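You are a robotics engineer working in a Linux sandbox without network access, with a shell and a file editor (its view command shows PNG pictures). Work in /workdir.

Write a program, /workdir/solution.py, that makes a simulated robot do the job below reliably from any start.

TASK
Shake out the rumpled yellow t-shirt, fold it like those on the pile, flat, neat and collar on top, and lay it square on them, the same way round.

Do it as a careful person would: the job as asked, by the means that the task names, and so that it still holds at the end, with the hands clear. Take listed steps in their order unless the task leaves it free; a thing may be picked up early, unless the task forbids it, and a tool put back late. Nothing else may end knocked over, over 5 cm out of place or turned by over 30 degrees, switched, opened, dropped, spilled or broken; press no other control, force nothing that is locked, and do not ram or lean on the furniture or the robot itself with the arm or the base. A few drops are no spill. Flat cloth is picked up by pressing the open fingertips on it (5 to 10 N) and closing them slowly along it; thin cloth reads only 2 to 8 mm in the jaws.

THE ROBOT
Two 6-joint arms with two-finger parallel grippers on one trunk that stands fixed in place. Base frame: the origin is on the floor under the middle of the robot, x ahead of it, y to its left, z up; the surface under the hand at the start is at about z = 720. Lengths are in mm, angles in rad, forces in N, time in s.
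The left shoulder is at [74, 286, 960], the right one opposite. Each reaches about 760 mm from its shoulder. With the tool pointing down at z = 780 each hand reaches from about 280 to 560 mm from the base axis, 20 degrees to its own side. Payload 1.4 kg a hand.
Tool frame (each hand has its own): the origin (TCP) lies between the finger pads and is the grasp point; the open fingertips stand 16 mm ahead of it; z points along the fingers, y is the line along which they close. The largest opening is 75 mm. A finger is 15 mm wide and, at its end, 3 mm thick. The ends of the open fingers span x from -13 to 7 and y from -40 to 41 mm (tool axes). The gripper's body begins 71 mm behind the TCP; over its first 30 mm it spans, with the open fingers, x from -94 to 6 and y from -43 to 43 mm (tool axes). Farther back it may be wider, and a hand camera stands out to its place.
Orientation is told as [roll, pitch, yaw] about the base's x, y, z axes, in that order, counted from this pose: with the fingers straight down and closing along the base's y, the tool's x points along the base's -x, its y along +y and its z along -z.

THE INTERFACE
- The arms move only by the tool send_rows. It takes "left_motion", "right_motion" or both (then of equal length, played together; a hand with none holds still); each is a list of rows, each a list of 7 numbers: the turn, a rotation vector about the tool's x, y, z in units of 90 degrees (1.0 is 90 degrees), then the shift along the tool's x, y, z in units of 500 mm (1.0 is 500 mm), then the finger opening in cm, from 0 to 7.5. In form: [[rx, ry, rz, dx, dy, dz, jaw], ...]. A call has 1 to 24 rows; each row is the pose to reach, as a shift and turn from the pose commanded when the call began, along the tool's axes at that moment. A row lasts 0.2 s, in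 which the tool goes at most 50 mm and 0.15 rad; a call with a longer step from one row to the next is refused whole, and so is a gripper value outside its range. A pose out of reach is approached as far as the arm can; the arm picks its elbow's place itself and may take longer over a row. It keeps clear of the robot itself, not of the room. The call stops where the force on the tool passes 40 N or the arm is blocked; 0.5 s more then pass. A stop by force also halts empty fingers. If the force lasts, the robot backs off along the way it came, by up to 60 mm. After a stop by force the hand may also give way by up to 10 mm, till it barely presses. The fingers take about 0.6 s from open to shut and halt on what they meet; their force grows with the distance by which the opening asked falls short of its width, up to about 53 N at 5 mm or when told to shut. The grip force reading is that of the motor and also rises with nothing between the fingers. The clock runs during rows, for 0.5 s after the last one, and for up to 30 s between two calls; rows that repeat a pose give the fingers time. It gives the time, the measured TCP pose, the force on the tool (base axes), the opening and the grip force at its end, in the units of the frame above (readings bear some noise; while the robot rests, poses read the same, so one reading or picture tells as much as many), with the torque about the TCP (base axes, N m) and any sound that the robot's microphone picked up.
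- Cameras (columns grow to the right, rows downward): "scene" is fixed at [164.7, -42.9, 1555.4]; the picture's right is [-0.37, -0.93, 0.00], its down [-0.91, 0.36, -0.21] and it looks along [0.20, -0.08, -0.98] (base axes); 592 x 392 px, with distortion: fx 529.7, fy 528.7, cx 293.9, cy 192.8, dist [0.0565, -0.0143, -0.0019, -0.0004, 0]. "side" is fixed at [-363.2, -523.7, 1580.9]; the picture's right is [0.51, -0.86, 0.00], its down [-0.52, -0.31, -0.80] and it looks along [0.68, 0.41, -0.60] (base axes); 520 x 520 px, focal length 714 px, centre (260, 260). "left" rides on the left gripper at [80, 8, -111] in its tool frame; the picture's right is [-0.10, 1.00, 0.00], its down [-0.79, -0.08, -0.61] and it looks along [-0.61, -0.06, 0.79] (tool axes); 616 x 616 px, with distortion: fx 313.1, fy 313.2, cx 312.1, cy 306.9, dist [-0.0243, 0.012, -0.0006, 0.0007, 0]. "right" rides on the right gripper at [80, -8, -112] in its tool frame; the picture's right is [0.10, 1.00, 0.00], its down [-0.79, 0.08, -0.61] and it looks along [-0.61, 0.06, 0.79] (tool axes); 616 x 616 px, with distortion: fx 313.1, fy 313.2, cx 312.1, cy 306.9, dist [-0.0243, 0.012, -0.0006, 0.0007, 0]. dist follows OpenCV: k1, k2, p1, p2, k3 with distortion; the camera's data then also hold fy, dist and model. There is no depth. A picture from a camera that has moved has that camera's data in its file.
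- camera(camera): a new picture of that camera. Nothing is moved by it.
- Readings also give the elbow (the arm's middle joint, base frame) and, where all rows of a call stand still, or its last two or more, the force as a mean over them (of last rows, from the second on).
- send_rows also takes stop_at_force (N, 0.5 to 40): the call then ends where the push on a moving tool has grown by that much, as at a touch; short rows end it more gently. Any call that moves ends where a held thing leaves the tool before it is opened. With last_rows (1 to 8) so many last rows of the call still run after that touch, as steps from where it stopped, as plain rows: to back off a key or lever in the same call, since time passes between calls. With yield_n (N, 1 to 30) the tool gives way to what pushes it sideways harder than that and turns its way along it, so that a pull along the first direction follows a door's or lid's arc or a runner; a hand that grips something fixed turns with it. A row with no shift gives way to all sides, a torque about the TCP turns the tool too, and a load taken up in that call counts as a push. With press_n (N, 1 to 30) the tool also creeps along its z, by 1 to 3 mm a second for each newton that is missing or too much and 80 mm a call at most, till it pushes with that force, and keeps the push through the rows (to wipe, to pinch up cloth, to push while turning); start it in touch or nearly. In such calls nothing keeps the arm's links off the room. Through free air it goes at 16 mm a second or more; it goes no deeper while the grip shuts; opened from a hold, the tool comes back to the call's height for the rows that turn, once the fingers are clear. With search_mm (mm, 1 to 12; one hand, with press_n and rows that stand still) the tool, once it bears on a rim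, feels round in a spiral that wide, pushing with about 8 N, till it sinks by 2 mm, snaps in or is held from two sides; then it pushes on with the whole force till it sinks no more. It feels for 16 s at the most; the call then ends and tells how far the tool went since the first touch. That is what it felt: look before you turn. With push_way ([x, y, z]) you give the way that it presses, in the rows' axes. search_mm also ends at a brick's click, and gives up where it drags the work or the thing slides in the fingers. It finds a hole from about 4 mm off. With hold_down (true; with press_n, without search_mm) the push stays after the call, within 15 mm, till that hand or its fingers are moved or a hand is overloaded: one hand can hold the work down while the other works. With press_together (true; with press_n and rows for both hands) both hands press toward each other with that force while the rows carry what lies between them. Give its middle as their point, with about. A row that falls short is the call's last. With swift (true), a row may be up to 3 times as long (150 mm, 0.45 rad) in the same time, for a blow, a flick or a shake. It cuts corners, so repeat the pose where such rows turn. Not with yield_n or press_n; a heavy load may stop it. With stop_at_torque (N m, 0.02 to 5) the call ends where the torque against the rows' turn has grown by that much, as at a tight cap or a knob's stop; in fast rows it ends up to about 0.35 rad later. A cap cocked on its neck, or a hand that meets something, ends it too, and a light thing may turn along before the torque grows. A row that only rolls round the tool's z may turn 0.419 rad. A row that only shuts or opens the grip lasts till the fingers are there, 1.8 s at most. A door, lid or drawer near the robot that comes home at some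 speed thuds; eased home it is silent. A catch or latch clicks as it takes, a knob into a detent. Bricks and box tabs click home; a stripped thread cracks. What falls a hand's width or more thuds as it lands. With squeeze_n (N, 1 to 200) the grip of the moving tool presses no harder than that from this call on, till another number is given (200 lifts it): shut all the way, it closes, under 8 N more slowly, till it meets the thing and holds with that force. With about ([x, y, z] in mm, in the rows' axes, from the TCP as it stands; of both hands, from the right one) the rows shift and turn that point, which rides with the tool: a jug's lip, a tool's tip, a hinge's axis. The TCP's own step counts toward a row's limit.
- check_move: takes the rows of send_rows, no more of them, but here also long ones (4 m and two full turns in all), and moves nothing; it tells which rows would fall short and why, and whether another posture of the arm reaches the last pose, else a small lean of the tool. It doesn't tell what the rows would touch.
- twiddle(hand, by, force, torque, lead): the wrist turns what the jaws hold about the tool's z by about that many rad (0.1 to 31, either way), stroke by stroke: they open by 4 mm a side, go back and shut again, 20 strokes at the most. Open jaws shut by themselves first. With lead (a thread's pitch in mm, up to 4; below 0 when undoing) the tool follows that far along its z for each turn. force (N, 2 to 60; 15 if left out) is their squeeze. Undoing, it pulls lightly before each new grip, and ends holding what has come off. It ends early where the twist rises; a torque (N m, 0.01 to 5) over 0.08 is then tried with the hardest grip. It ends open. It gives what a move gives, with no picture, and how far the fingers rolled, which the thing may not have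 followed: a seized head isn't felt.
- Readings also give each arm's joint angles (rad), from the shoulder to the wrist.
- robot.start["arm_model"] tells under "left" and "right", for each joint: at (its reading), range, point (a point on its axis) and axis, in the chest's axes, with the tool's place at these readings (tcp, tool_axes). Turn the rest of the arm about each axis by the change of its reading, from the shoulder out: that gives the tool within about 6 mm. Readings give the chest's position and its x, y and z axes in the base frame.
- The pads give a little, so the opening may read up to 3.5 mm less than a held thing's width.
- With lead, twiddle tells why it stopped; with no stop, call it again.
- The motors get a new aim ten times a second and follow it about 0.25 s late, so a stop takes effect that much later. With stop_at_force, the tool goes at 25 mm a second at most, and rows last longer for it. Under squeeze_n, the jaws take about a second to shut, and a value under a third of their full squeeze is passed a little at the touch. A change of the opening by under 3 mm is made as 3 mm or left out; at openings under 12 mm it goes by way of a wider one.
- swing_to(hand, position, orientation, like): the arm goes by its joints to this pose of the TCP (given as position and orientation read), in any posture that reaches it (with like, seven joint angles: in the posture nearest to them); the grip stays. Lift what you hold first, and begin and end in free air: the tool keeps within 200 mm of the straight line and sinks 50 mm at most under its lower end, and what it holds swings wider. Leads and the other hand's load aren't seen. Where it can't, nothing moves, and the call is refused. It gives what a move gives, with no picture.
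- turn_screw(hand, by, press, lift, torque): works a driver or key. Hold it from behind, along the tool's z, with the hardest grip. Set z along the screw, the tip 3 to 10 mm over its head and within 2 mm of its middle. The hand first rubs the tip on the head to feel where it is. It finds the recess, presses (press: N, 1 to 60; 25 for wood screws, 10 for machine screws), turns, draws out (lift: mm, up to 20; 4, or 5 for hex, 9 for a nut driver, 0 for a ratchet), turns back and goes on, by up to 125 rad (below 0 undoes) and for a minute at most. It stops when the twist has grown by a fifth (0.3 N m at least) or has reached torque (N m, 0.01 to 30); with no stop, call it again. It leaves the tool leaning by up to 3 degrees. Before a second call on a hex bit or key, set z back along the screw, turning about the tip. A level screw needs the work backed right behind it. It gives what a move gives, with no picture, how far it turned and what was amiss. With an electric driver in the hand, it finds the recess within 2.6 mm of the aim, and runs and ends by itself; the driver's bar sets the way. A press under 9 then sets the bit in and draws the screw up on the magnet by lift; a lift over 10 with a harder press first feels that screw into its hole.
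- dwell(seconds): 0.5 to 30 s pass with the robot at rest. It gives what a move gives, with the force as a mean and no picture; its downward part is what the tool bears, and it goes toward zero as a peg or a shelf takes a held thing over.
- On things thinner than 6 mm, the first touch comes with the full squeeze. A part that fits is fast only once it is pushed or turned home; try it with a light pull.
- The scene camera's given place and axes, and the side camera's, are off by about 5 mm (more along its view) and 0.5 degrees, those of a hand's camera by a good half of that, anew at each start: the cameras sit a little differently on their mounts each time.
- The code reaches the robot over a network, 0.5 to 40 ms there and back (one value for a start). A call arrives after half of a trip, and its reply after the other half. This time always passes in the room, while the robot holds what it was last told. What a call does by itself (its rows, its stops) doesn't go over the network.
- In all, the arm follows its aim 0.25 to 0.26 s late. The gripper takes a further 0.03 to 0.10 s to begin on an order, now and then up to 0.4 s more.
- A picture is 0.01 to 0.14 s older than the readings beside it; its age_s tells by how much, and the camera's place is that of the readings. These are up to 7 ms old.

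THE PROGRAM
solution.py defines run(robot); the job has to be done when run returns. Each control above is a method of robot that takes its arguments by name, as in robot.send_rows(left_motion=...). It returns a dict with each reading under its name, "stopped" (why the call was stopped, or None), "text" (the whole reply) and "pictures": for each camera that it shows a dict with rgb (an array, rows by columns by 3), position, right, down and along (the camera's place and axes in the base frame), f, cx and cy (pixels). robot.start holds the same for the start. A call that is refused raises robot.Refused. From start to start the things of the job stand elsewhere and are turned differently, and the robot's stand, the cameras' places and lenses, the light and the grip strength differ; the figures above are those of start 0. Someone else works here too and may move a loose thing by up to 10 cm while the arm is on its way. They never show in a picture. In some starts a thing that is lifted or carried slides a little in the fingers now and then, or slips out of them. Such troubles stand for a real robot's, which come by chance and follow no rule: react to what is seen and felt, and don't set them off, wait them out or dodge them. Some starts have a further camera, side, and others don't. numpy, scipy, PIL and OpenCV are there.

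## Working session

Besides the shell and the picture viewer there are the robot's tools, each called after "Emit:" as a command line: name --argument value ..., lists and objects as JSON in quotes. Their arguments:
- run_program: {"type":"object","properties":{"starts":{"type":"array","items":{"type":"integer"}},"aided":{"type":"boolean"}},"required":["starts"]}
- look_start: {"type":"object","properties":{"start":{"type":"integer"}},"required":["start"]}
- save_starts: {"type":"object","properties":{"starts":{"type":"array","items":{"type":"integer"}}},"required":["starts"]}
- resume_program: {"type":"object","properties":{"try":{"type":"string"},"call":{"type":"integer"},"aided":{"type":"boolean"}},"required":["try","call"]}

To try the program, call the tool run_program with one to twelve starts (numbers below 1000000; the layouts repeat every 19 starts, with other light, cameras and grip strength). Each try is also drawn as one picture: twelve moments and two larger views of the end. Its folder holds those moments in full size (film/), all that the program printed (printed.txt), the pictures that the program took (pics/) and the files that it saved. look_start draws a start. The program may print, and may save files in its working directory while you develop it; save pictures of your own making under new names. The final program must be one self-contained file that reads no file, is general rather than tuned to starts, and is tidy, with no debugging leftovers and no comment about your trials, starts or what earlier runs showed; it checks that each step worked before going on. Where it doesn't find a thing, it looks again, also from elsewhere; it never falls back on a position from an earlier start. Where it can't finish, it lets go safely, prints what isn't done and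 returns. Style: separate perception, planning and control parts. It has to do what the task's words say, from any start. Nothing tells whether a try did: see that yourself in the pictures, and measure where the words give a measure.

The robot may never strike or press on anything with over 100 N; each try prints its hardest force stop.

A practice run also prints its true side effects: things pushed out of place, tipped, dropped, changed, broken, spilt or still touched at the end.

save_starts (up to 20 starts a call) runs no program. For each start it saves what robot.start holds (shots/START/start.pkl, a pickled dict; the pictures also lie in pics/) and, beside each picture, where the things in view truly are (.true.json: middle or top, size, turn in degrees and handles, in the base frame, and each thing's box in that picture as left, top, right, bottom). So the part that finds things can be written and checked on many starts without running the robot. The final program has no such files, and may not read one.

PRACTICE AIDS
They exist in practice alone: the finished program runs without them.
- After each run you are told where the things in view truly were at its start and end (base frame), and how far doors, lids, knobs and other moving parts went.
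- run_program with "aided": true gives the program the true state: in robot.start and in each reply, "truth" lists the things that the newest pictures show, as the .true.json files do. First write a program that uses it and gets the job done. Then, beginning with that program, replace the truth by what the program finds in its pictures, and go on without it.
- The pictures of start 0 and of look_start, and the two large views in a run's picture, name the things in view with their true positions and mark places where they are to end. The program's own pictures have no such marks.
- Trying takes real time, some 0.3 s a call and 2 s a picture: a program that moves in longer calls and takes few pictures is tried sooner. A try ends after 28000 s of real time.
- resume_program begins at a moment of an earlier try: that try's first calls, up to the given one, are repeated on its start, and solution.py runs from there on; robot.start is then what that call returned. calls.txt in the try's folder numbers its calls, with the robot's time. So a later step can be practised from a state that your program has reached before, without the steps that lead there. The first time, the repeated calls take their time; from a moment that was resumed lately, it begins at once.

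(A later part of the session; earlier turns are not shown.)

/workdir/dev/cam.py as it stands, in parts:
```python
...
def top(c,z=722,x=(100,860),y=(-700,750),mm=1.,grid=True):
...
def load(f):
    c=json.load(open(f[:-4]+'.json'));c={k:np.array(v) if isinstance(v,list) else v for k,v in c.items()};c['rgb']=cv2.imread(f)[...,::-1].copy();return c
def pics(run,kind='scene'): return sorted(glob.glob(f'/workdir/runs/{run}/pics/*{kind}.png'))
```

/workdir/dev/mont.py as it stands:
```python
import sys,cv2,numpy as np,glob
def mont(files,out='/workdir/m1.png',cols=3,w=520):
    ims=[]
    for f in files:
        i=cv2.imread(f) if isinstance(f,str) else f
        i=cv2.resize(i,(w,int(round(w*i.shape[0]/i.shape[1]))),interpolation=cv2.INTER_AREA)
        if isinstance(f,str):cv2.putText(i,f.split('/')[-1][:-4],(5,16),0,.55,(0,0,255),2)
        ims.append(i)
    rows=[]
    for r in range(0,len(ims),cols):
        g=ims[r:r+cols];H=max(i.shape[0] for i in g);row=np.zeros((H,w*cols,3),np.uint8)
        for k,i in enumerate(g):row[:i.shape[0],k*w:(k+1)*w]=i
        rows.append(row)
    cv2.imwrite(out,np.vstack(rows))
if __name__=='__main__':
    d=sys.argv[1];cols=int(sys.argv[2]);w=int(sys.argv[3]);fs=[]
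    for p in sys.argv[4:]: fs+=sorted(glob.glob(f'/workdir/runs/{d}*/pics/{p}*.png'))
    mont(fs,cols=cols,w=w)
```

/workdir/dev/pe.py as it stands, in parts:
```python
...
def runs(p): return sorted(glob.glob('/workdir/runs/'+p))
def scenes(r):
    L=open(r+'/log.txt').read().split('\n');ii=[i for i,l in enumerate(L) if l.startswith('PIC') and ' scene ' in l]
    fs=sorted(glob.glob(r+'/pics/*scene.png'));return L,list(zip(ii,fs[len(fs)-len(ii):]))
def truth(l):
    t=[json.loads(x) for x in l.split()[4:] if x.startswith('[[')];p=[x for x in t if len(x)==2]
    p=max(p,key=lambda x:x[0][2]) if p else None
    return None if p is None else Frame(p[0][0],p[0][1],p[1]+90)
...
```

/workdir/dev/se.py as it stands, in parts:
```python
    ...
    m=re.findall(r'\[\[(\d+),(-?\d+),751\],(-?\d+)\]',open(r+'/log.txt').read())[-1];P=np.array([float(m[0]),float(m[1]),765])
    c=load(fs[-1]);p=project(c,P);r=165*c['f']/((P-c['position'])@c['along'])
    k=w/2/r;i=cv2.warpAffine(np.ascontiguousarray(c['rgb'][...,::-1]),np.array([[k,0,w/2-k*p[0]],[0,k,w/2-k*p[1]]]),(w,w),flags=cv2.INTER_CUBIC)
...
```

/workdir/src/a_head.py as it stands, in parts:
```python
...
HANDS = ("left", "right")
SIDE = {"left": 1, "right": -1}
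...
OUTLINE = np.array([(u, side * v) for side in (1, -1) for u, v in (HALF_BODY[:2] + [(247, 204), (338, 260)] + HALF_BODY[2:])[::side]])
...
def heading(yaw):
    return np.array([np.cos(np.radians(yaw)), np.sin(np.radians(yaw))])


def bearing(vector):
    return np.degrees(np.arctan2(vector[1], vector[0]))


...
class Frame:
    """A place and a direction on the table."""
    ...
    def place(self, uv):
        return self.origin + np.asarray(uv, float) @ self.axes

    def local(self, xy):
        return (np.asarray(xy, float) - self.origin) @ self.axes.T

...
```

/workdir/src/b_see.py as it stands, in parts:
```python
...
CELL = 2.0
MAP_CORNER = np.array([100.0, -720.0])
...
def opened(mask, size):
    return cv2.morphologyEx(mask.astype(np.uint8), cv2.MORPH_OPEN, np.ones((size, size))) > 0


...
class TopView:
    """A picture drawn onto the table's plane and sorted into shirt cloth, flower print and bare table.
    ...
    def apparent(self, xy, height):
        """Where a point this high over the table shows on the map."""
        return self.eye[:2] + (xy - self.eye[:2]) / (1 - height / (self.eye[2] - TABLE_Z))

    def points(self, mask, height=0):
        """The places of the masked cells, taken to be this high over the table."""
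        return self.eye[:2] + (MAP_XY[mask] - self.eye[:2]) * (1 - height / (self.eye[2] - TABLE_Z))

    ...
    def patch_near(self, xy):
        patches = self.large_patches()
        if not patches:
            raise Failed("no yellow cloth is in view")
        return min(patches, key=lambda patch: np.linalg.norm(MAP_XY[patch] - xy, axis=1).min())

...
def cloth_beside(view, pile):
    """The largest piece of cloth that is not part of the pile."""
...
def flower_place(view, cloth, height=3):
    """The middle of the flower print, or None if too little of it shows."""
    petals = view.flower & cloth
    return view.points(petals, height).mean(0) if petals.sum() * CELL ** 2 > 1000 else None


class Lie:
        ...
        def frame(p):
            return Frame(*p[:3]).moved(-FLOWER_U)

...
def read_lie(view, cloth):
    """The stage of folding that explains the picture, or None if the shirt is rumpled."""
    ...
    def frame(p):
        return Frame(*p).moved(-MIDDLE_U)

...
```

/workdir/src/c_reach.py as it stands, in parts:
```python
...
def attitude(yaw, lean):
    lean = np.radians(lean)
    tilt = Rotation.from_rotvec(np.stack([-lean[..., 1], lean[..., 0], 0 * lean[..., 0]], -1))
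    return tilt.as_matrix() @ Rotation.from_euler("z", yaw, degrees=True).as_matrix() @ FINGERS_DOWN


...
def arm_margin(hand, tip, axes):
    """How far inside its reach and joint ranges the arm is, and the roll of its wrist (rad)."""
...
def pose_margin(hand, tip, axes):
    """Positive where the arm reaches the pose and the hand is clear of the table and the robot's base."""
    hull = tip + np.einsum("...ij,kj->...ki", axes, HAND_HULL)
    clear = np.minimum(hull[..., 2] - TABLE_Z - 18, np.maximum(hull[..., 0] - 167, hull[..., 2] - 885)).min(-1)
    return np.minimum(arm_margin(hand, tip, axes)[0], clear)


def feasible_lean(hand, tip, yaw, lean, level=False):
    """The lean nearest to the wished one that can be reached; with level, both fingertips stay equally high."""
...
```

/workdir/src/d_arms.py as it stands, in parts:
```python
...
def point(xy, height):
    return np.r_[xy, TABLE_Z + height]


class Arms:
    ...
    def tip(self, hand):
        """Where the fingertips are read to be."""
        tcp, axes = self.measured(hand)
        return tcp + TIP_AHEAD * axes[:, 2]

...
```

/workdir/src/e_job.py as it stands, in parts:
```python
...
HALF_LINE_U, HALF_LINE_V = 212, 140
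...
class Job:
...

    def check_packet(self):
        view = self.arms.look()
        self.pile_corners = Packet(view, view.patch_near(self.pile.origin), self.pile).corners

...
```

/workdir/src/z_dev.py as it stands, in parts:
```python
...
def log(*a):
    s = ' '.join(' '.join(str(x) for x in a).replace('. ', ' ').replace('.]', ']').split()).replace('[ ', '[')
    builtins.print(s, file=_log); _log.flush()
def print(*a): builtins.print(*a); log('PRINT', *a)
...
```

```bash
cd /workdir/dev; cat > he.py <<'E'
from pe import *
import numpy as np
def edges(c):
    s=cv2.GaussianBlur(c['rgb'].astype(np.float32),(0,0),1);r,g,b=s.transpose(2,0,1)
    y=(r>.93*g)&(g>.55*r)&(g-b>.36*g+6);t=(g>1.14*r+3)&(g>.95*b)
    e=y&~ndimage.binary_erosion(y)&ndimage.binary_dilation(t,iterations=4)
    pu=opened((b>1.15*g+8)&(r>1.04*g+3),2)
    p=np.argwhere(e)[::3,::-1].astype(np.float32)
    K=np.array([[c['f'],0,c['cx']],[0,c['fy'],c['cy']],[0,0,1]])
    n=cv2.undistortPoints(p[:,None],K,np.array(c['dist']))[:,0]
    return n[:,:1]*c['right']+n[:,1:]*c['down']+c['along']
for r in sorted(runs('030_*'),key=lambda r:int(r[-3:])%19):
    L=open(r+'/log.txt').read().split('\n')
    t=json.loads([l for l in L if 'see_shirt [' in l][0].split()[4]);h=np.array(t[2],float)[:2,:2]
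    F=Frame(*h.mean(0),bearing(np.array(t[3][:2])-h.mean(0)))
    poly=F.place(OUTLINE).astype(np.float32)
    X=np.mgrid[0:900,-500:600].transpose(1,2,0);m=cv2.fillPoly(np.zeros((900,1100),np.uint8),[np.round((poly[:,::-1]+[500,0])*16).astype(np.int32)],1,shift=4)>0
    D=ndimage.distance_transform_edt(~m)-ndimage.distance_transform_edt(m);D-=.5*np.sign(D)
    for hand in HANDS:
        cs=[load(f) for f in sorted(glob.glob(r+f'/pics/*{hand}.png'))[-3:]];E=[edges(c) for c in cs]
        tips=[np.array([float(x) for x in re.search(r'\|\w \[(.*?)\]',l)[1].split()]) for l in L if 'look |'+hand[0] in l]
        def res(p):
            R=Rotation.from_rotvec(np.radians(p[:3])).as_matrix();o=[]
            for c,e,tp in zip(cs,E,tips):
                eye=tp+p[3:]+R@(c['position']-tp);d=e@R.T;P=eye+d*((722-eye[2])/d[:,2:])
                o.append(np.clip(ndimage.map_coordinates(D,[P[:,0],P[:,1]+500],order=1,mode='nearest'),-45,45))
            return np.concatenate(o)
        p=np.zeros(6)
        for fs in (15,5,1.5): p=optimize.least_squares(res,p,loss='cauchy',f_scale=fs,diff_step=None,x_scale=[1,1,1,3,3,3]).x
        print(int(r[-3:])%19,r[-3:],hand[0],'rot',p[:3].round(1),'shift',p[3:].round(0),'med %.1f'%np.median(np.abs(res(p))),[l.split()[2] for l in L if l.startswith('BEST '+hand)])
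E
python3 he.py
```

```text
0 285 l rot [-1.8 -0.6  5. ] shift [-8.  1. -4.] med 0.9 ['1.0']
0 285 r rot [-0.2 -3.5  3.5] shift [-13.  -1.   6.] med 1.9 ['1.5']
3 288 l rot [ 1.3 -1.5 -2.8] shift [-0. -1.  2.] med 1.0 ['1.5']
3 288 r rot [ 0.2 -2.3  4.3] shift [-10. -12.   9.] med 2.8 ['-1.0']
6 291 l rot [-1.7 -5.2  1.9] shift [-1. -6. 10.] med 0.9 ['4.0']
6 291 r rot [ 1.9 -3.4 -1.9] shift [-11.  -4.   8.] med 2.5 ['1.5']
6 310 l rot [-1.4 -4.7  1.8] shift [ -7. -11.   4.] med 1.1 ['4.0']
6 310 r rot [ 2.1 -4.4 -1.5] shift [-15.  -1.   2.] med 2.4 ['2.0']
7 292 l rot [-1.6 -2.6  2.5] shift [-7. -1.  3.] med 0.9 ['2.0']
7 292 r rot [ 1.1 -7.1  0.1] shift [-15.   5.   7.] med 2.4 ['3.5']
10 295 l rot [3.2 6.8 1.6] shift [-1. 20. -5.] med 0.7 ['-1.5']
10 295 r rot [ 1.4 -1.6 -2.7] shift [-11.  -5.   1.] med 1.6 ['1.0']
10 314 l rot [2.5 6.5 2.1] shift [ 2. 22. -6.] med 0.9 ['-1.5']
10 314 r rot [ 1.3 -1.5 -2.9] shift [-7. -8.  2.] med 1.8 ['1.0']
13 298 l rot [ 1.8 -1.5 -1.8] shift [ 1. -0.  4.] med 1.0 ['1.0']
13 298 r rot [-0.8 -3.4 -2.7] shift [-10.  -6.   2.] med 2.4 ['2.5']
14 299 l rot [ 0.6 -1.4 -2.1] shift [-0. -3. -1.] med 0.8 ['1.5']
14 299 r rot [-2.8 -1.8  1.8] shift [-16.  -9.  11.] med 2.5 ['-0.5']
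15 300 l rot [ 0.9  3.1 -0.7] shift [3. 7. 2.] med 0.9 ['-2.0']
15 300 r rot [-3.7  0.4  3.7] shift [ -2. -16.   3.] med 2.0 ['-2.0']
16 301 l rot [ 1.8 -0.3 -0.2] shift [-0. -1. -0.] med 1.0 ['1.0']
16 301 r rot [-1.3 -4.   1. ] shift [-17. -17.  10.] med 2.8 ['1.5']
17 302 l rot [ 0.9  2.3 -1. ] shift [ 1.  3. -1.] med 0.8 ['-1.5']
17 302 r rot [ 0.1 -2.7  2.4] shift [-8. -2.  2.] med 2.2 ['1.5']
```

```bash
cd /workdir/dev; cat > he2.py <<'E'
from pe import *
import numpy as np
def classes(rgb):
    r,g,b=rgb.transpose(2,0,1)
    y=opened((r>.93*g)&(g>.55*r)&((g-b>.36*g+6)|((g>240)&(g-b>22))),3);t=opened((g>1.14*r+3)&(g>.95*b),2)
    return y,opened((b>1.15*g+8)&(r>1.04*g+3),2),t
def edges(c):
    y,pu,t=classes(cv2.GaussianBlur(c['rgb'].astype(np.float32),(0,0),1))
    t=opened(t,9)
    e=y&~ndimage.binary_erosion(y)&ndimage.binary_dilation(t,iterations=4)
    p=np.argwhere(e)[::3,::-1].astype(np.float32)
    K=np.array([[c['f'],0,c['cx']],[0,c['fy'],c['cy']],[0,0,1]])
    n=cv2.undistortPoints(p[:,None],K,np.array(c['dist']))[:,0]
    return n[:,:1]*c['right']+n[:,1:]*c['down']+c['along']
for r in sorted(runs('030_*'),key=lambda r:int(r[-3:])%19):
    L=open(r+'/log.txt').read().split('\n')
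    v=TopView(load(sorted(glob.glob(r+'/pics/*scene.png'))[1]));pile=truth([l for l in L if 'see_shirt [' in l][0]);cl=cloth_beside(v,pile)
    t=json.loads([l for l in L if 'see_shirt [' in l][0].split()[4]);h=np.array(t[2],float)[:2,:2]
    F=Frame(*h.mean(0),bearing(np.array(t[3][:2])-h.mean(0)));lie=read_lie(v,cl)
    D=ndimage.distance_transform_edt(~cl)-ndimage.distance_transform_edt(cl);D=ndimage.gaussian_filter((D-.5*np.sign(D))*CELL,1)
    for hand in HANDS:
        cs=[load(f) for f in sorted(glob.glob(r+f'/pics/*{hand}.png'))[-3:]];E=[edges(c) for c in cs]
        tips=[np.array([float(x) for x in re.search(r'\|\w \[(.*?)\]',l)[1].split()]) for l in L if 'look |'+hand[0] in l]
        def land(p,i):
            R=Rotation.from_rotvec(np.radians(p[:3])).as_matrix();eye=tips[i]+p[3:]+R@(cs[i]['position']-tips[i]);d=E[i]@R.T
            return (eye+d*((723-eye[2])/d[:,2:]))[:,:2]
        def dist(P): return ndimage.map_coordinates(D,((P-MAP_CORNER)/CELL).T,order=1,mode='nearest')
        for i in range(3):
            P=land(np.zeros(6),i);k=(np.abs(dist(P))<50)&(np.linalg.norm(P-tips[i][:2],axis=1)<300)&((np.abs(pile.local(P))>(150,135)).any(1));E[i]=E[i][k]
        o=''
        for use in ((0,1,2),(1,),(2,)):
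            def res(p): return np.r_[np.concatenate([dist(land(p,i)) for i in use]),p/[.6,.6,.6,2,2,.6]]
            p=np.zeros(6)
            for fs in (15,4,1.5): p=optimize.least_squares(res,p,loss='cauchy',f_scale=fs,x_scale=[1,1,1,3,3,3]).x
            o+=' | '+' '.join('%4.1f'%x for x in p[:3])+' '+' '.join('%3.0f'%x for x in p[3:])+' m%.1f'%np.median(np.abs(res(p)))
        xy=(HALF_LINE_U:=212,SIDE[hand]*140)
        print('%2d'%(int(r[-3:])%19),hand[0],o,[l.split()[2] for l in L if l.startswith('BEST '+hand)],'scene err',(lie.frame.place(xy)-F.place(xy)).round())
E
python3 he2.py
```

```text
 0 l  | -1.7 -0.0  4.9  -4   0  -4 m0.8 | -1.4 -1.0  4.8  -7   0  -2 m0.4 | -0.9 -0.3  4.8  -6  -0  -4 m0.5 ['1.0'] scene err [1. 1.]
 0 r  | -0.1 -3.2  3.5 -11   1   5 m1.6 |  0.6 -4.0  3.6 -15  -1   5 m1.2 |  0.5 -3.0  3.6  -9   1   3 m0.8 ['1.5'] scene err [3. 1.]
 3 l  |  1.9 -1.5 -2.8   0  -2   1 m0.5 |  2.1 -1.5 -3.0  -0  -2   2 m0.3 |  1.4 -1.3 -2.8   2  -1   1 m0.4 ['1.5'] scene err [-1.  3.]
 3 r  |  0.6 -0.4  3.7  -1 -10   9 m2.8 |  5.4 -0.9  2.5  -1 -23   5 m1.1 | -2.5 -2.4  3.3  -2  -8  12 m1.9 ['-1.0'] scene err [1. 3.]
 6 l  | -1.7 -4.9  1.1   5 -15  10 m0.5 | -2.4 -5.1  1.2   6 -13   7 m0.4 | -1.6 -6.0  1.3   5 -16   4 m0.3 ['4.0'] scene err [ 5. -6.]
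 6 r  |  2.2 -2.3 -3.5  -6 -13  12 m1.8 |  3.4 -5.8 -3.8 -14 -14   0 m1.2 |  0.4 -7.1 -6.0  -1  -4 -13 m0.9 ['1.5'] scene err [-1. -6.]
 6 l  | -1.4 -4.3  1.7  -2 -23   2 m0.6 | -1.8 -4.7  1.7  -3 -23  -0 m0.3 | -2.4 -4.4  1.8  -0 -22  -0 m0.3 ['4.0'] scene err [-0. -7.]
 6 r  |  2.4 -2.4 -2.2  -5  -9   5 m2.0 |  5.8 -4.5 -1.7 -11 -17  -0 m1.2 |  1.3 -3.8 -2.4  -5  -6   0 m1.5 ['2.0'] scene err [-1. -7.]
 7 l  | -1.5 -2.2  2.5   2  -1   6 m0.6 | -1.0 -2.0  2.3   2  -2   9 m0.4 | -1.6 -1.6  2.2   1  -0   9 m0.4 ['2.0'] scene err [ 8. -1.]
 7 r  |  1.3 -7.0  0.1  -8   2  13 m1.7 |  3.3 -10.7 -1.1 -14  -1  -5 m1.0 |  0.1 -11.0 -2.9   3   8 -16 m0.8 ['3.5'] scene err [ 6. -1.]
10 l  |  3.2  6.9  1.9   4  19  -2 m0.3 |  3.7  7.3  1.8   4  18  -0 m0.2 |  0.0  7.0  1.5   4  22  -0 m0.2 ['-1.5'] scene err [ 5. -4.]
10 r  |  1.7 -1.2 -2.8  -4 -12   9 m1.3 |  2.9 -2.7 -2.7  -9 -14   6 m0.8 | -0.7 -3.3 -3.6  -4  -8   0 m1.1 ['1.0'] scene err [ 5. -4.]
10 l  |  2.6  6.5  2.4  -0  16  -6 m0.4 |  1.8  7.3  1.9   1  18  -1 m0.2 |  0.2  6.8  2.1   0  20  -2 m0.3 ['-1.5'] scene err [-6. -5.]
10 r  |  1.2 -0.4 -4.1  -2 -13   3 m1.1 |  2.0 -1.8 -3.2  -8 -16   4 m1.0 |  0.0 -2.4 -3.9  -5 -11  -0 m1.3 ['1.0'] scene err [-0. -5.]
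13 l  |  2.2 -1.9 -1.9  -2  -5   4 m0.5 |  2.4 -2.0 -1.9  -3  -5   5 m0.4 |  1.8 -1.7 -1.8  -1  -4   4 m0.4 ['1.0'] scene err [-2. -4.]
13 r  | -0.6 -3.0 -3.4 -10 -13   6 m2.1 |  2.1 -6.2 -2.5 -22 -20   6 m0.8 |  0.8 -4.8 -2.4 -13 -12   4 m0.8 ['2.5'] scene err [ 0. -4.]
14 l  |  0.6 -1.0 -2.2   3  -4   0 m0.5 | -0.9 -0.5 -2.4   5  -1  -0 m0.5 |  0.0 -0.0 -2.6   3  -3   5 m0.4 ['1.5'] scene err [-6. -1.]
14 r  | -1.9  1.9  2.2  -0 -14  16 m2.4 | -54.3  8.6  2.5  14  60 -125 m0.7 | 22.3 -7.8  0.1  -0 -26  -0 m0.4 ['-0.5'] scene err [-7. -1.]
15 l  |  1.0  3.1 -0.8   2   5   3 m0.5 |  1.6  2.2 -0.7  -0   3   0 m0.3 |  0.3  2.6 -0.9   2   4  -0 m0.3 ['-2.0'] scene err [-3. -1.]
15 r  | -2.9  0.8  3.9  -1 -23  12 m1.5 | -7.0 -6.0  0.2 -11  -9 -27 m0.7 | -5.0 -1.7  3.1  -0 -18   0 m1.2 ['-2.0'] scene err [ 2. -1.]
16 l  |  2.0 -0.2 -0.0   4 -16  -0 m0.6 |  1.6 -0.8 -0.2   2 -15   0 m0.3 |  1.8 -0.6 -0.1   3 -16   0 m0.4 ['1.0'] scene err [  4. -12.]
16 r  | -0.8 -2.0  0.9  -3 -33  12 m2.6 |  4.1 -2.8  1.3  -4 -45   8 m1.2 |  2.0 -1.8  0.7   2 -32   7 m1.5 ['1.5'] scene err [  6. -12.]
17 l  |  1.1  2.4 -0.8   4   4   0 m0.4 |  1.3  2.3 -0.9   3   4   0 m0.3 |  0.9  2.3 -0.8   4   4   0 m0.3 ['-1.5'] scene err [2. 2.]
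17 r  |  0.1 -3.0  2.4  -5  -2   5 m2.0 |  3.7 -4.3  2.0  -9 -12   5 m1.0 |  1.0 -3.2  2.4  -3  -1   4 m1.3 ['1.5'] scene err [4. 2.]
```

```bash
cd /workdir/dev; cat > cr.py <<'E'
from pe import *
from mont import mont
ims=[]
for r in runs('02[89]_*'):
    L,S=scenes(r);i,f=[(i,f) for i,f in S if 'check_packet' in L[i]][0];T=truth(L[i]);v=TopView(load(f));cl=v.patch_near(T.origin)
    fl=flower_place(v,cl,66)
    R,G,B=v.rgb.transpose(2,0,1)
    plain=cl&(R>.93*G)&(G-B>.3*G)
    med=np.median((R/G)[plain]);medb=np.median((B/G)[plain])
    plain&=(R/G>med-.12)&(B/G<medb+.13)
    plain=ndimage.binary_erosion(plain,iterations=3)
    uv=Frame(*fl,T.yaw).local(v.points(np.ones_like(cl),60)).reshape(400,720,2)
    reg=plain&(np.abs(uv[...,1])<76)&(uv[...,0]>-68)&(uv[...,0]<58)
    lg=np.log(R+G+20);gm=ndimage.gaussian_gradient_magnitude(lg,1.0)/CELL*100
    pet=v.points(v.flower&cl,66);ev=np.sqrt(np.linalg.eigvalsh(np.cov(pet.T)))
    print(r[-3:],'p99 %.1f'%np.percentile(gm[reg],99),'p97 %.1f'%np.percentile(gm[reg],97),'p90 %.1f'%np.percentile(gm[reg],90),'med %.2f'%np.median(gm[reg]),'fl',ev.round(1),len(pet)*4,T.local(fl).round())
    c=((v.apparent(T.origin,60)-MAP_CORNER)/2).astype(int);sl=np.s_[c[0]+70:c[0]-70:-1,c[1]+60:c[1]-60:-1]
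    im=v.rgb[...,::-1].copy();im[reg]=np.clip(gm[reg]*100,0,255)[:,None];im=cv2.resize(im[sl].astype(np.uint8),(228,266));cv2.putText(im,r[-3:],(3,260),0,.5,(255,255,255));ims.append(im)
mont(ims,cols=8,w=228)
E
python3 cr.py
```

```text
229 p99 1.4 p97 1.0 p90 0.7 med 0.32 fl [20.1 21.8] 4080 [-11. -16.]
230 p99 1.9 p97 1.4 p90 0.6 med 0.24 fl [20.8 21.8] 3968 [-19. -13.]
231 p99 1.8 p97 0.8 p90 0.5 med 0.24 fl [20.3 21.7] 3808 [-14. -16.]
232 p99 1.9 p97 1.4 p90 0.9 med 0.36 fl [18.7 21.2] 3500 [-18. -10.]
234 p99 5.4 p97 3.4 p90 1.7 med 0.57 fl [18.6 20.9] 3412 [-24. -11.]
238 p99 3.6 p97 2.6 p90 1.2 med 0.35 fl [19.5 20.2] 3404 [-15.   1.]
241 p99 7.5 p97 3.9 p90 1.5 med 0.45 fl [15.7 19.5] 2476 [-17. -35.]
243 p99 4.4 p97 2.4 p90 1.7 med 0.65 fl [18.7 21.4] 3420 [-35.  11.]
244 p99 1.5 p97 1.1 p90 0.7 med 0.34 fl [20.7 22.7] 4028 [-17.  -9.]
245 p99 8.4 p97 4.0 p90 2.0 med 0.48 fl [19.3 22.7] 3884 [-16.  -4.]
248 p99 1.2 p97 0.8 p90 0.5 med 0.25 fl [21.1 21.4] 4024 [-19.   1.]
260 p99 5.6 p97 4.2 p90 2.2 med 0.45 fl [16.6 17.2] 2452 [-15. -30.]
249 p99 2.2 p97 1.5 p90 0.7 med 0.31 fl [21.3 22. ] 4124 [-20.   1.]
250 p99 2.0 p97 1.2 p90 0.8 med 0.30 fl [21.1 22. ] 3972 [-16. -11.]
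251 p99 3.7 p97 2.8 p90 1.1 med 0.26 fl [21.4 21.6] 4156 [-26.  -3.]
252 p99 1.6 p97 1.1 p90 0.7 med 0.33 fl [21.2 21.9] 4032 [-14.  -1.]
253 p99 3.2 p97 2.3 p90 1.6 med 0.60 fl [17.7 19.6] 3128 [-20. -13.]
254 p99 2.7 p97 1.7 p90 1.1 med 0.36 fl [20.6 21.5] 3952 [-20. -10.]
257 p99 3.5 p97 2.6 p90 1.6 med 0.51 fl [17.5 21.2] 3056 [-9. -2.]
262 p99 1.8 p97 1.5 p90 0.9 med 0.32 fl [20.1 21.7] 3652 [-8. 11.]
263 p99 2.8 p97 1.8 p90 1.1 med 0.40 fl [21.1 21.5] 4056 [-20.   4.]
264 p99 4.0 p97 2.6 p90 1.5 med 0.57 fl [18.4 21.3] 3276 [-16. -15.]
267 p99 2.5 p97 1.6 p90 0.7 med 0.29 fl [21.2 21.9] 4132 [-17.   1.]
279 p99 1.2 p97 1.0 p90 0.8 med 0.36 fl [20.4 21.5] 4016 [-24. -12.]/workdir/dev/cr.py:9: RuntimeWarning: invalid value encountered in divide
  med=np.median((R/G)[plain]);medb=np.median((B/G)[plain])
/workdir/dev/cr.py:10: RuntimeWarning: invalid value encountered in divide
  plain&=(R/G>med-.12)&(B/G<medb+.13)
```

View /workdir/m1.png

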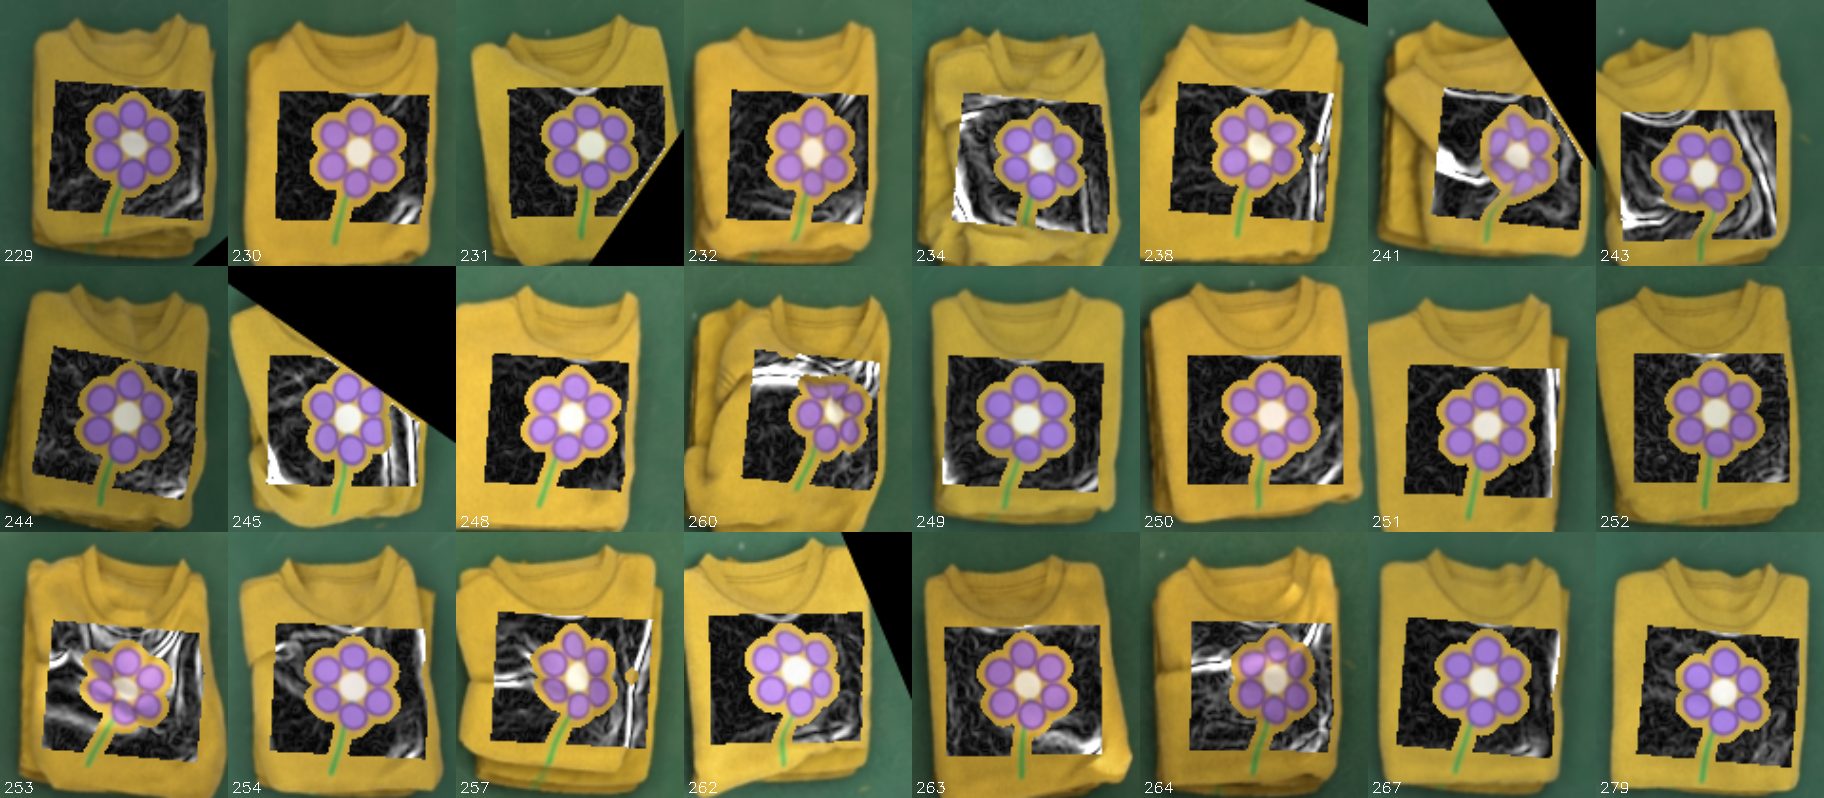

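```bash
cd /workdir/dev; cat > rv.py <<'E'
G={};exec(''.join(open('/workdir/src/'+f).read() for f in('a_head.py','b_see.py','c_reach.py','d_arms.py')),G);globals().update(G)
CAM=np.array([80,-8,-128.]);AL=np.array([-.61,.06,.79]);DN=np.array([-.79,.08,-.61]);RT=np.array([.1,1,0])
for pile in ((375,-160),(420,-200)):
  for yaw in (0,45,90):
    for tilt in (10,14):
      best=None
      for d in range(300,560,10):
        lean=-tilt*heading(yaw);ax=attitude(yaw,lean);tip=np.r_[pile,780+d]-ax@CAM
        m=pose_margin('right',tip,ax);roll=arm_margin('right',tip,ax)[1]
        if m>0 and abs(roll)<1.97: best=(d,tip.round(),round(roll,2))
      print(pile,yaw,tilt,best)
for pile in ((375,-160),(400,-200),(420,-200)):
  for yaw in (0,-10,-20):
    print(pile,yaw,[(feasible_lean(h,point(np.add(pile,(72,SIDE[h]*68)),60),yaw,(0,0),True).round(),) for h in HANDS],pose_margin('left',point(np.add(pile,(72,68)),60),attitude(yaw,feasible_lean('left',point(np.add(pile,(72,68)),60),yaw,(0,0),True))).round())
for x,z in ((430,430),(235,430),(420,210),(560,60),(625,22)):
  print(x,z,[feasible_lean(h,point((x,100+SIDE[h]*68),z),0,(0,10*SIDE[h])).round() for h in HANDS])
E
python3 rv.py
```

```text
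(375, -160) 0 10 (300, array([ 476., -152.,  968.]), np.float64(0.33))
(375, -160) 0 14 (310, array([ 484., -152.,  985.]), np.float64(0.33))
(375, -160) 45 10 (300, array([441., -83., 968.]), np.float64(-0.26))
(375, -160) 45 14 (310, array([446., -78., 985.]), np.float64(-0.26))
(375, -160) 90 10 (320, array([367., -59., 988.]), np.float64(-0.87))
(375, -160) 90 14 (330, array([ 367.,  -51., 1005.]), np.float64(-0.88))
(420, -200) 0 10 None
(420, -200) 0 14 None
(420, -200) 45 10 None
(420, -200) 45 14 None
(420, -200) 90 10 (310, array([412., -99., 978.]), np.float64(-1.02))
(420, -200) 90 14 (310, array([412., -91., 985.]), np.float64(-1.03))
(375, -160) 0 [(array([-20.,   0.]),), (array([0., 0.]),)] 1.0
(375, -160) -10 [(array([-19.,   3.]),), (array([0., 0.]),)] 3.0
(375, -160) -20 [(array([-17.,   6.]),), (array([0., 0.]),)] 3.0
(400, -200) 0 [(array([-36.,   0.]),), (array([0., 0.]),)] 3.0
(400, -200) -10 [(array([-32.,   6.]),), (array([0., 0.]),)] 3.0
(400, -200) -20 [(array([-27.,  10.]),), (array([0., 0.]),)] 1.0
(420, -200) 0 [(array([-40.,   0.]),), (array([0., 0.]),)] 3.0
(420, -200) -10 [(array([-34.,   6.]),), (array([0., 0.]),)] 2.0
(420, -200) -20 [(array([-30.,  11.]),), (array([0., 0.]),)] 0.0
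430 430 [array([-30.,  20.]), array([-28., -38.])]
235 430 [array([-28.,  24.]), array([-12., -30.])]
420 210 [array([ 0., 10.]), array([ -4., -14.])]
560 60 [array([-8., 10.]), array([-20., -18.])]
625 22 [array([-20.,  12.]), array([-32., -22.])]
```

```bash
cd /workdir/dev; cat > rv.py <<'E'
G={};exec(''.join(open('/workdir/src/'+f).read() for f in('a_head.py','b_see.py','c_reach.py','d_arms.py')),G);globals().update(G)
CAM=np.array([80,-8,-128.]);AL=np.array([-.61,.06,.79]);DN=np.array([-.79,.08,-.61]);RT=np.array([.1,1,0])
rng=np.random.default_rng(0)
for pile in ((375,-160),(420,-200)):
  B=np.array([(pile[0]+a*135,pile[1]+b*118,778) for a in(1,-1) for b in (1,-1)])
  for yaw in (0,60,80,90,100,-90):
    N=400000;lean=rng.uniform(-45,45,(N,2));ax=attitude(yaw,lean);eye=np.c_[rng.uniform(-250,150,N)+pile[0],rng.uniform(-300,300,N)+pile[1],rng.uniform(1000,1350,N)]
    tip=eye-ax@CAM;d=np.einsum('nij,nki->nkj',ax,B[None]-eye[:,None]);z=d@AL;row=307+313*(d@DN)/z;col=312+313*(d@RT)/z
    ok=(z>0).all(1)&(row>12).all(1)&(row<255).all(1)&(col>20).all(1)&(col<596).all(1)
    i=np.nonzero(ok)[0];m=pose_margin('right',tip[i],ax[i]);roll=arm_margin('right',tip[i],ax[i])[1];i=i[(m>3)&(abs(roll)<1.95)]
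    if not len(i): print(pile,yaw,None);continue
    ob=np.degrees(np.arctan2(np.linalg.norm(eye[i,:2]-pile,axis=1),eye[i,2]-778));k=i[ob.argmin()]
    print(pile,yaw,len(i),'obl %.0f'%ob.min(),'tip',(tip[k]-[*pile,720]).round(),'lean',lean[k].round(),'eye',(eye[k]-[*pile,778]).round())
E
python3 rv.py
```

```text
Traceback (most recent call last):
  File "/workdir/dev/rv.py", line 10, in <module>
    i=np.nonzero(ok)[0];m=pose_margin('right',tip[i],ax[i]);roll=arm_margin('right',tip[i],ax[i])[1];i=i[(m>3)&(abs(roll)<1.95)]
                          ~~~~~~~~~~~^^^^^^^^^^^^^^^^^^^^^^
  File "<string>", line 330, in pose_margin
ValueError: operands could not be broadcast together with shapes (3060,3) (3060,8,3) 
```

```bash
cd /workdir/dev; sed -i 's/m=pose_margin(.right.,tip\[i\],ax\[i\])/m=arm_margin("right",tip[i],ax[i])[0]/' rv.py; python3 rv.py
```

```text
(375, -160) 0 14 obl 33 tip [-131.   -8.  355.] lean [-19. -14.] eye [-248.  -43.  386.]
(375, -160) 60 130 obl 31 tip [ -35. -143.  392.] lean [-26.  -7.] eye [-118. -229.  426.]
(375, -160) 80 215 obl 20 tip [-50. -30. 365.] lean [-24.  -2.] eye [-106. -115.  419.]
(375, -160) 90 26 obl 27 tip [-100.  -51.  396.] lean [-34.  -9.] eye [-160. -150.  435.]
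(375, -160) 100 None
(375, -160) -90 28 obl 10 tip [-24. -68. 391.] lean [-20. -17.] eye [-80. -27. 468.]
(420, -200) 0 20 obl 31 tip [-114.   73.  341.] lean [-16.  -6.] eye [-226.   52.  383.]
(420, -200) 60 137 obl 29 tip [-102.  -78.  414.] lean [-33.   3.] eye [-202. -144.  448.]
(420, -200) 80 242 obl 22 tip [-82. -15. 394.] lean [-29.   0.] eye [-150.  -95.  445.]
(420, -200) 90 30 obl 23 tip [-108.  -27.  417.] lean [-31.  -5.] eye [-165. -117.  466.]
(420, -200) 100 None
(420, -200) -90 37 obl 15 tip [-54. -21. 426.] lean [-29.  -7.] eye [-126.   43.  485.]
```

```bash
cd /workdir/runs; for r in 0[12]*; do s=${r#*start}; [ $((s%19)) = 18 ] && echo $r $(grep -c "> .* spread" $r/log.txt); done; cd ../dev; python3 st.py '02[4-8]_start[12][7089][089]' 7 270 N; grep -h -e "^>.*spread" -e "grasp" -e outline /workdir/runs/02[4-8]_start{170,189,208}/log.txt 2>/dev/null | cut -c1-150 | tail -32
```

```text
024_start170 3
024_start189 3
024_start208 3
> 17 spread real 487
= fit_outline F(553,-137,130.2) m0.57 face-1
= edge_grasp None
= corner_grasp {'left': array([243., 12]), 'right': array([536., -103])}
> 41 spread real 1085
= fit_outline F(517,-127,157.4) m0.39 face1
= edge_grasp None
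= corner_grasp {'left': array([245., 169]), 'right': array([365., -197])}
> 4 spread real 8
= fit_outline F(0,30,44.4) m0.24 face-1
= edge_grasp None
= corner_grasp {'left': array([224., 100])}
> 17 spread real 513
= fit_outline F(-175,-96,70.0) m4.27 face-1
= edge_grasp None
= corner_grasp {'left': array([485., 30])}
> 31 spread real 866
= fit_outline F(209,-70,37.4) m0.61 face-1
= edge_grasp None
= corner_grasp {'left': array([252., 37])}
> 4 spread real 7
= fit_outline F(385,252,-170.2) m0.35 face-1
= edge_grasp None
= corner_grasp {'left': array([215., 105])}
> 17 spread real 711
= fit_outline F(-269,-21,49.4) m8.33 face-1
= edge_grasp None
= corner_grasp {'left': array([256., 13])}
> 30 spread real 1122
= fit_outline F(-228,53,67.2) m16.63 face-1
= edge_grasp None
= corner_grasp {'left': array([248., 12])}
```

```bash
cd /workdir/dev; python3 - <<'E'
from cam import *
from mont import mont
ims=[]
for s in (170,189,208):
    fs=pics(f'024_start{s}')
    for f in [fs[1]]+fs[3::2][:3]: ims.append(top(load(f),z=725,y=(-330,350),x=(130,730),mm=1.6,grid=True))
mont(ims,cols=4,w=425)
E
head -12 /workdir/runs/024_start170/log.txt | cut -c1-260
```

```text
V 170 {'STEPS': 3}
> 1 find_pile real 3
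PIC 3 right find_pile [[302,144,747],797,[[294,137,721],[351,153,721],[390,163,722],[213,121,721]],[403,108,723]] [[371,-388,751],-89] [[369,-385,730],-91]
= fit_pile F(375,-394,-4.5) m0.034 s0.88
> 3 see_shirt real 6
PIC 4 scene see_shirt [[302,144,747],797,[[294,137,721],[351,153,721],[390,163,722],[213,121,721]],[403,108,723]] [[371,-388,751],-89] [[369,-385,730],-91]
= read_lie None
> 4 spread real 7
= fit_outline F(-0,8,46.4) m0.26 face-1
= edge_grasp None
= corner_grasp {'left': array([220., 92])}
PIC 6 scene spread [[301,142,746],797,[[294,137,721],[351,153,721],[390,163,722],[213,121,721]],[403,107,723]] [[371,-388,751],-89] [[369,-385,730],-91]
```

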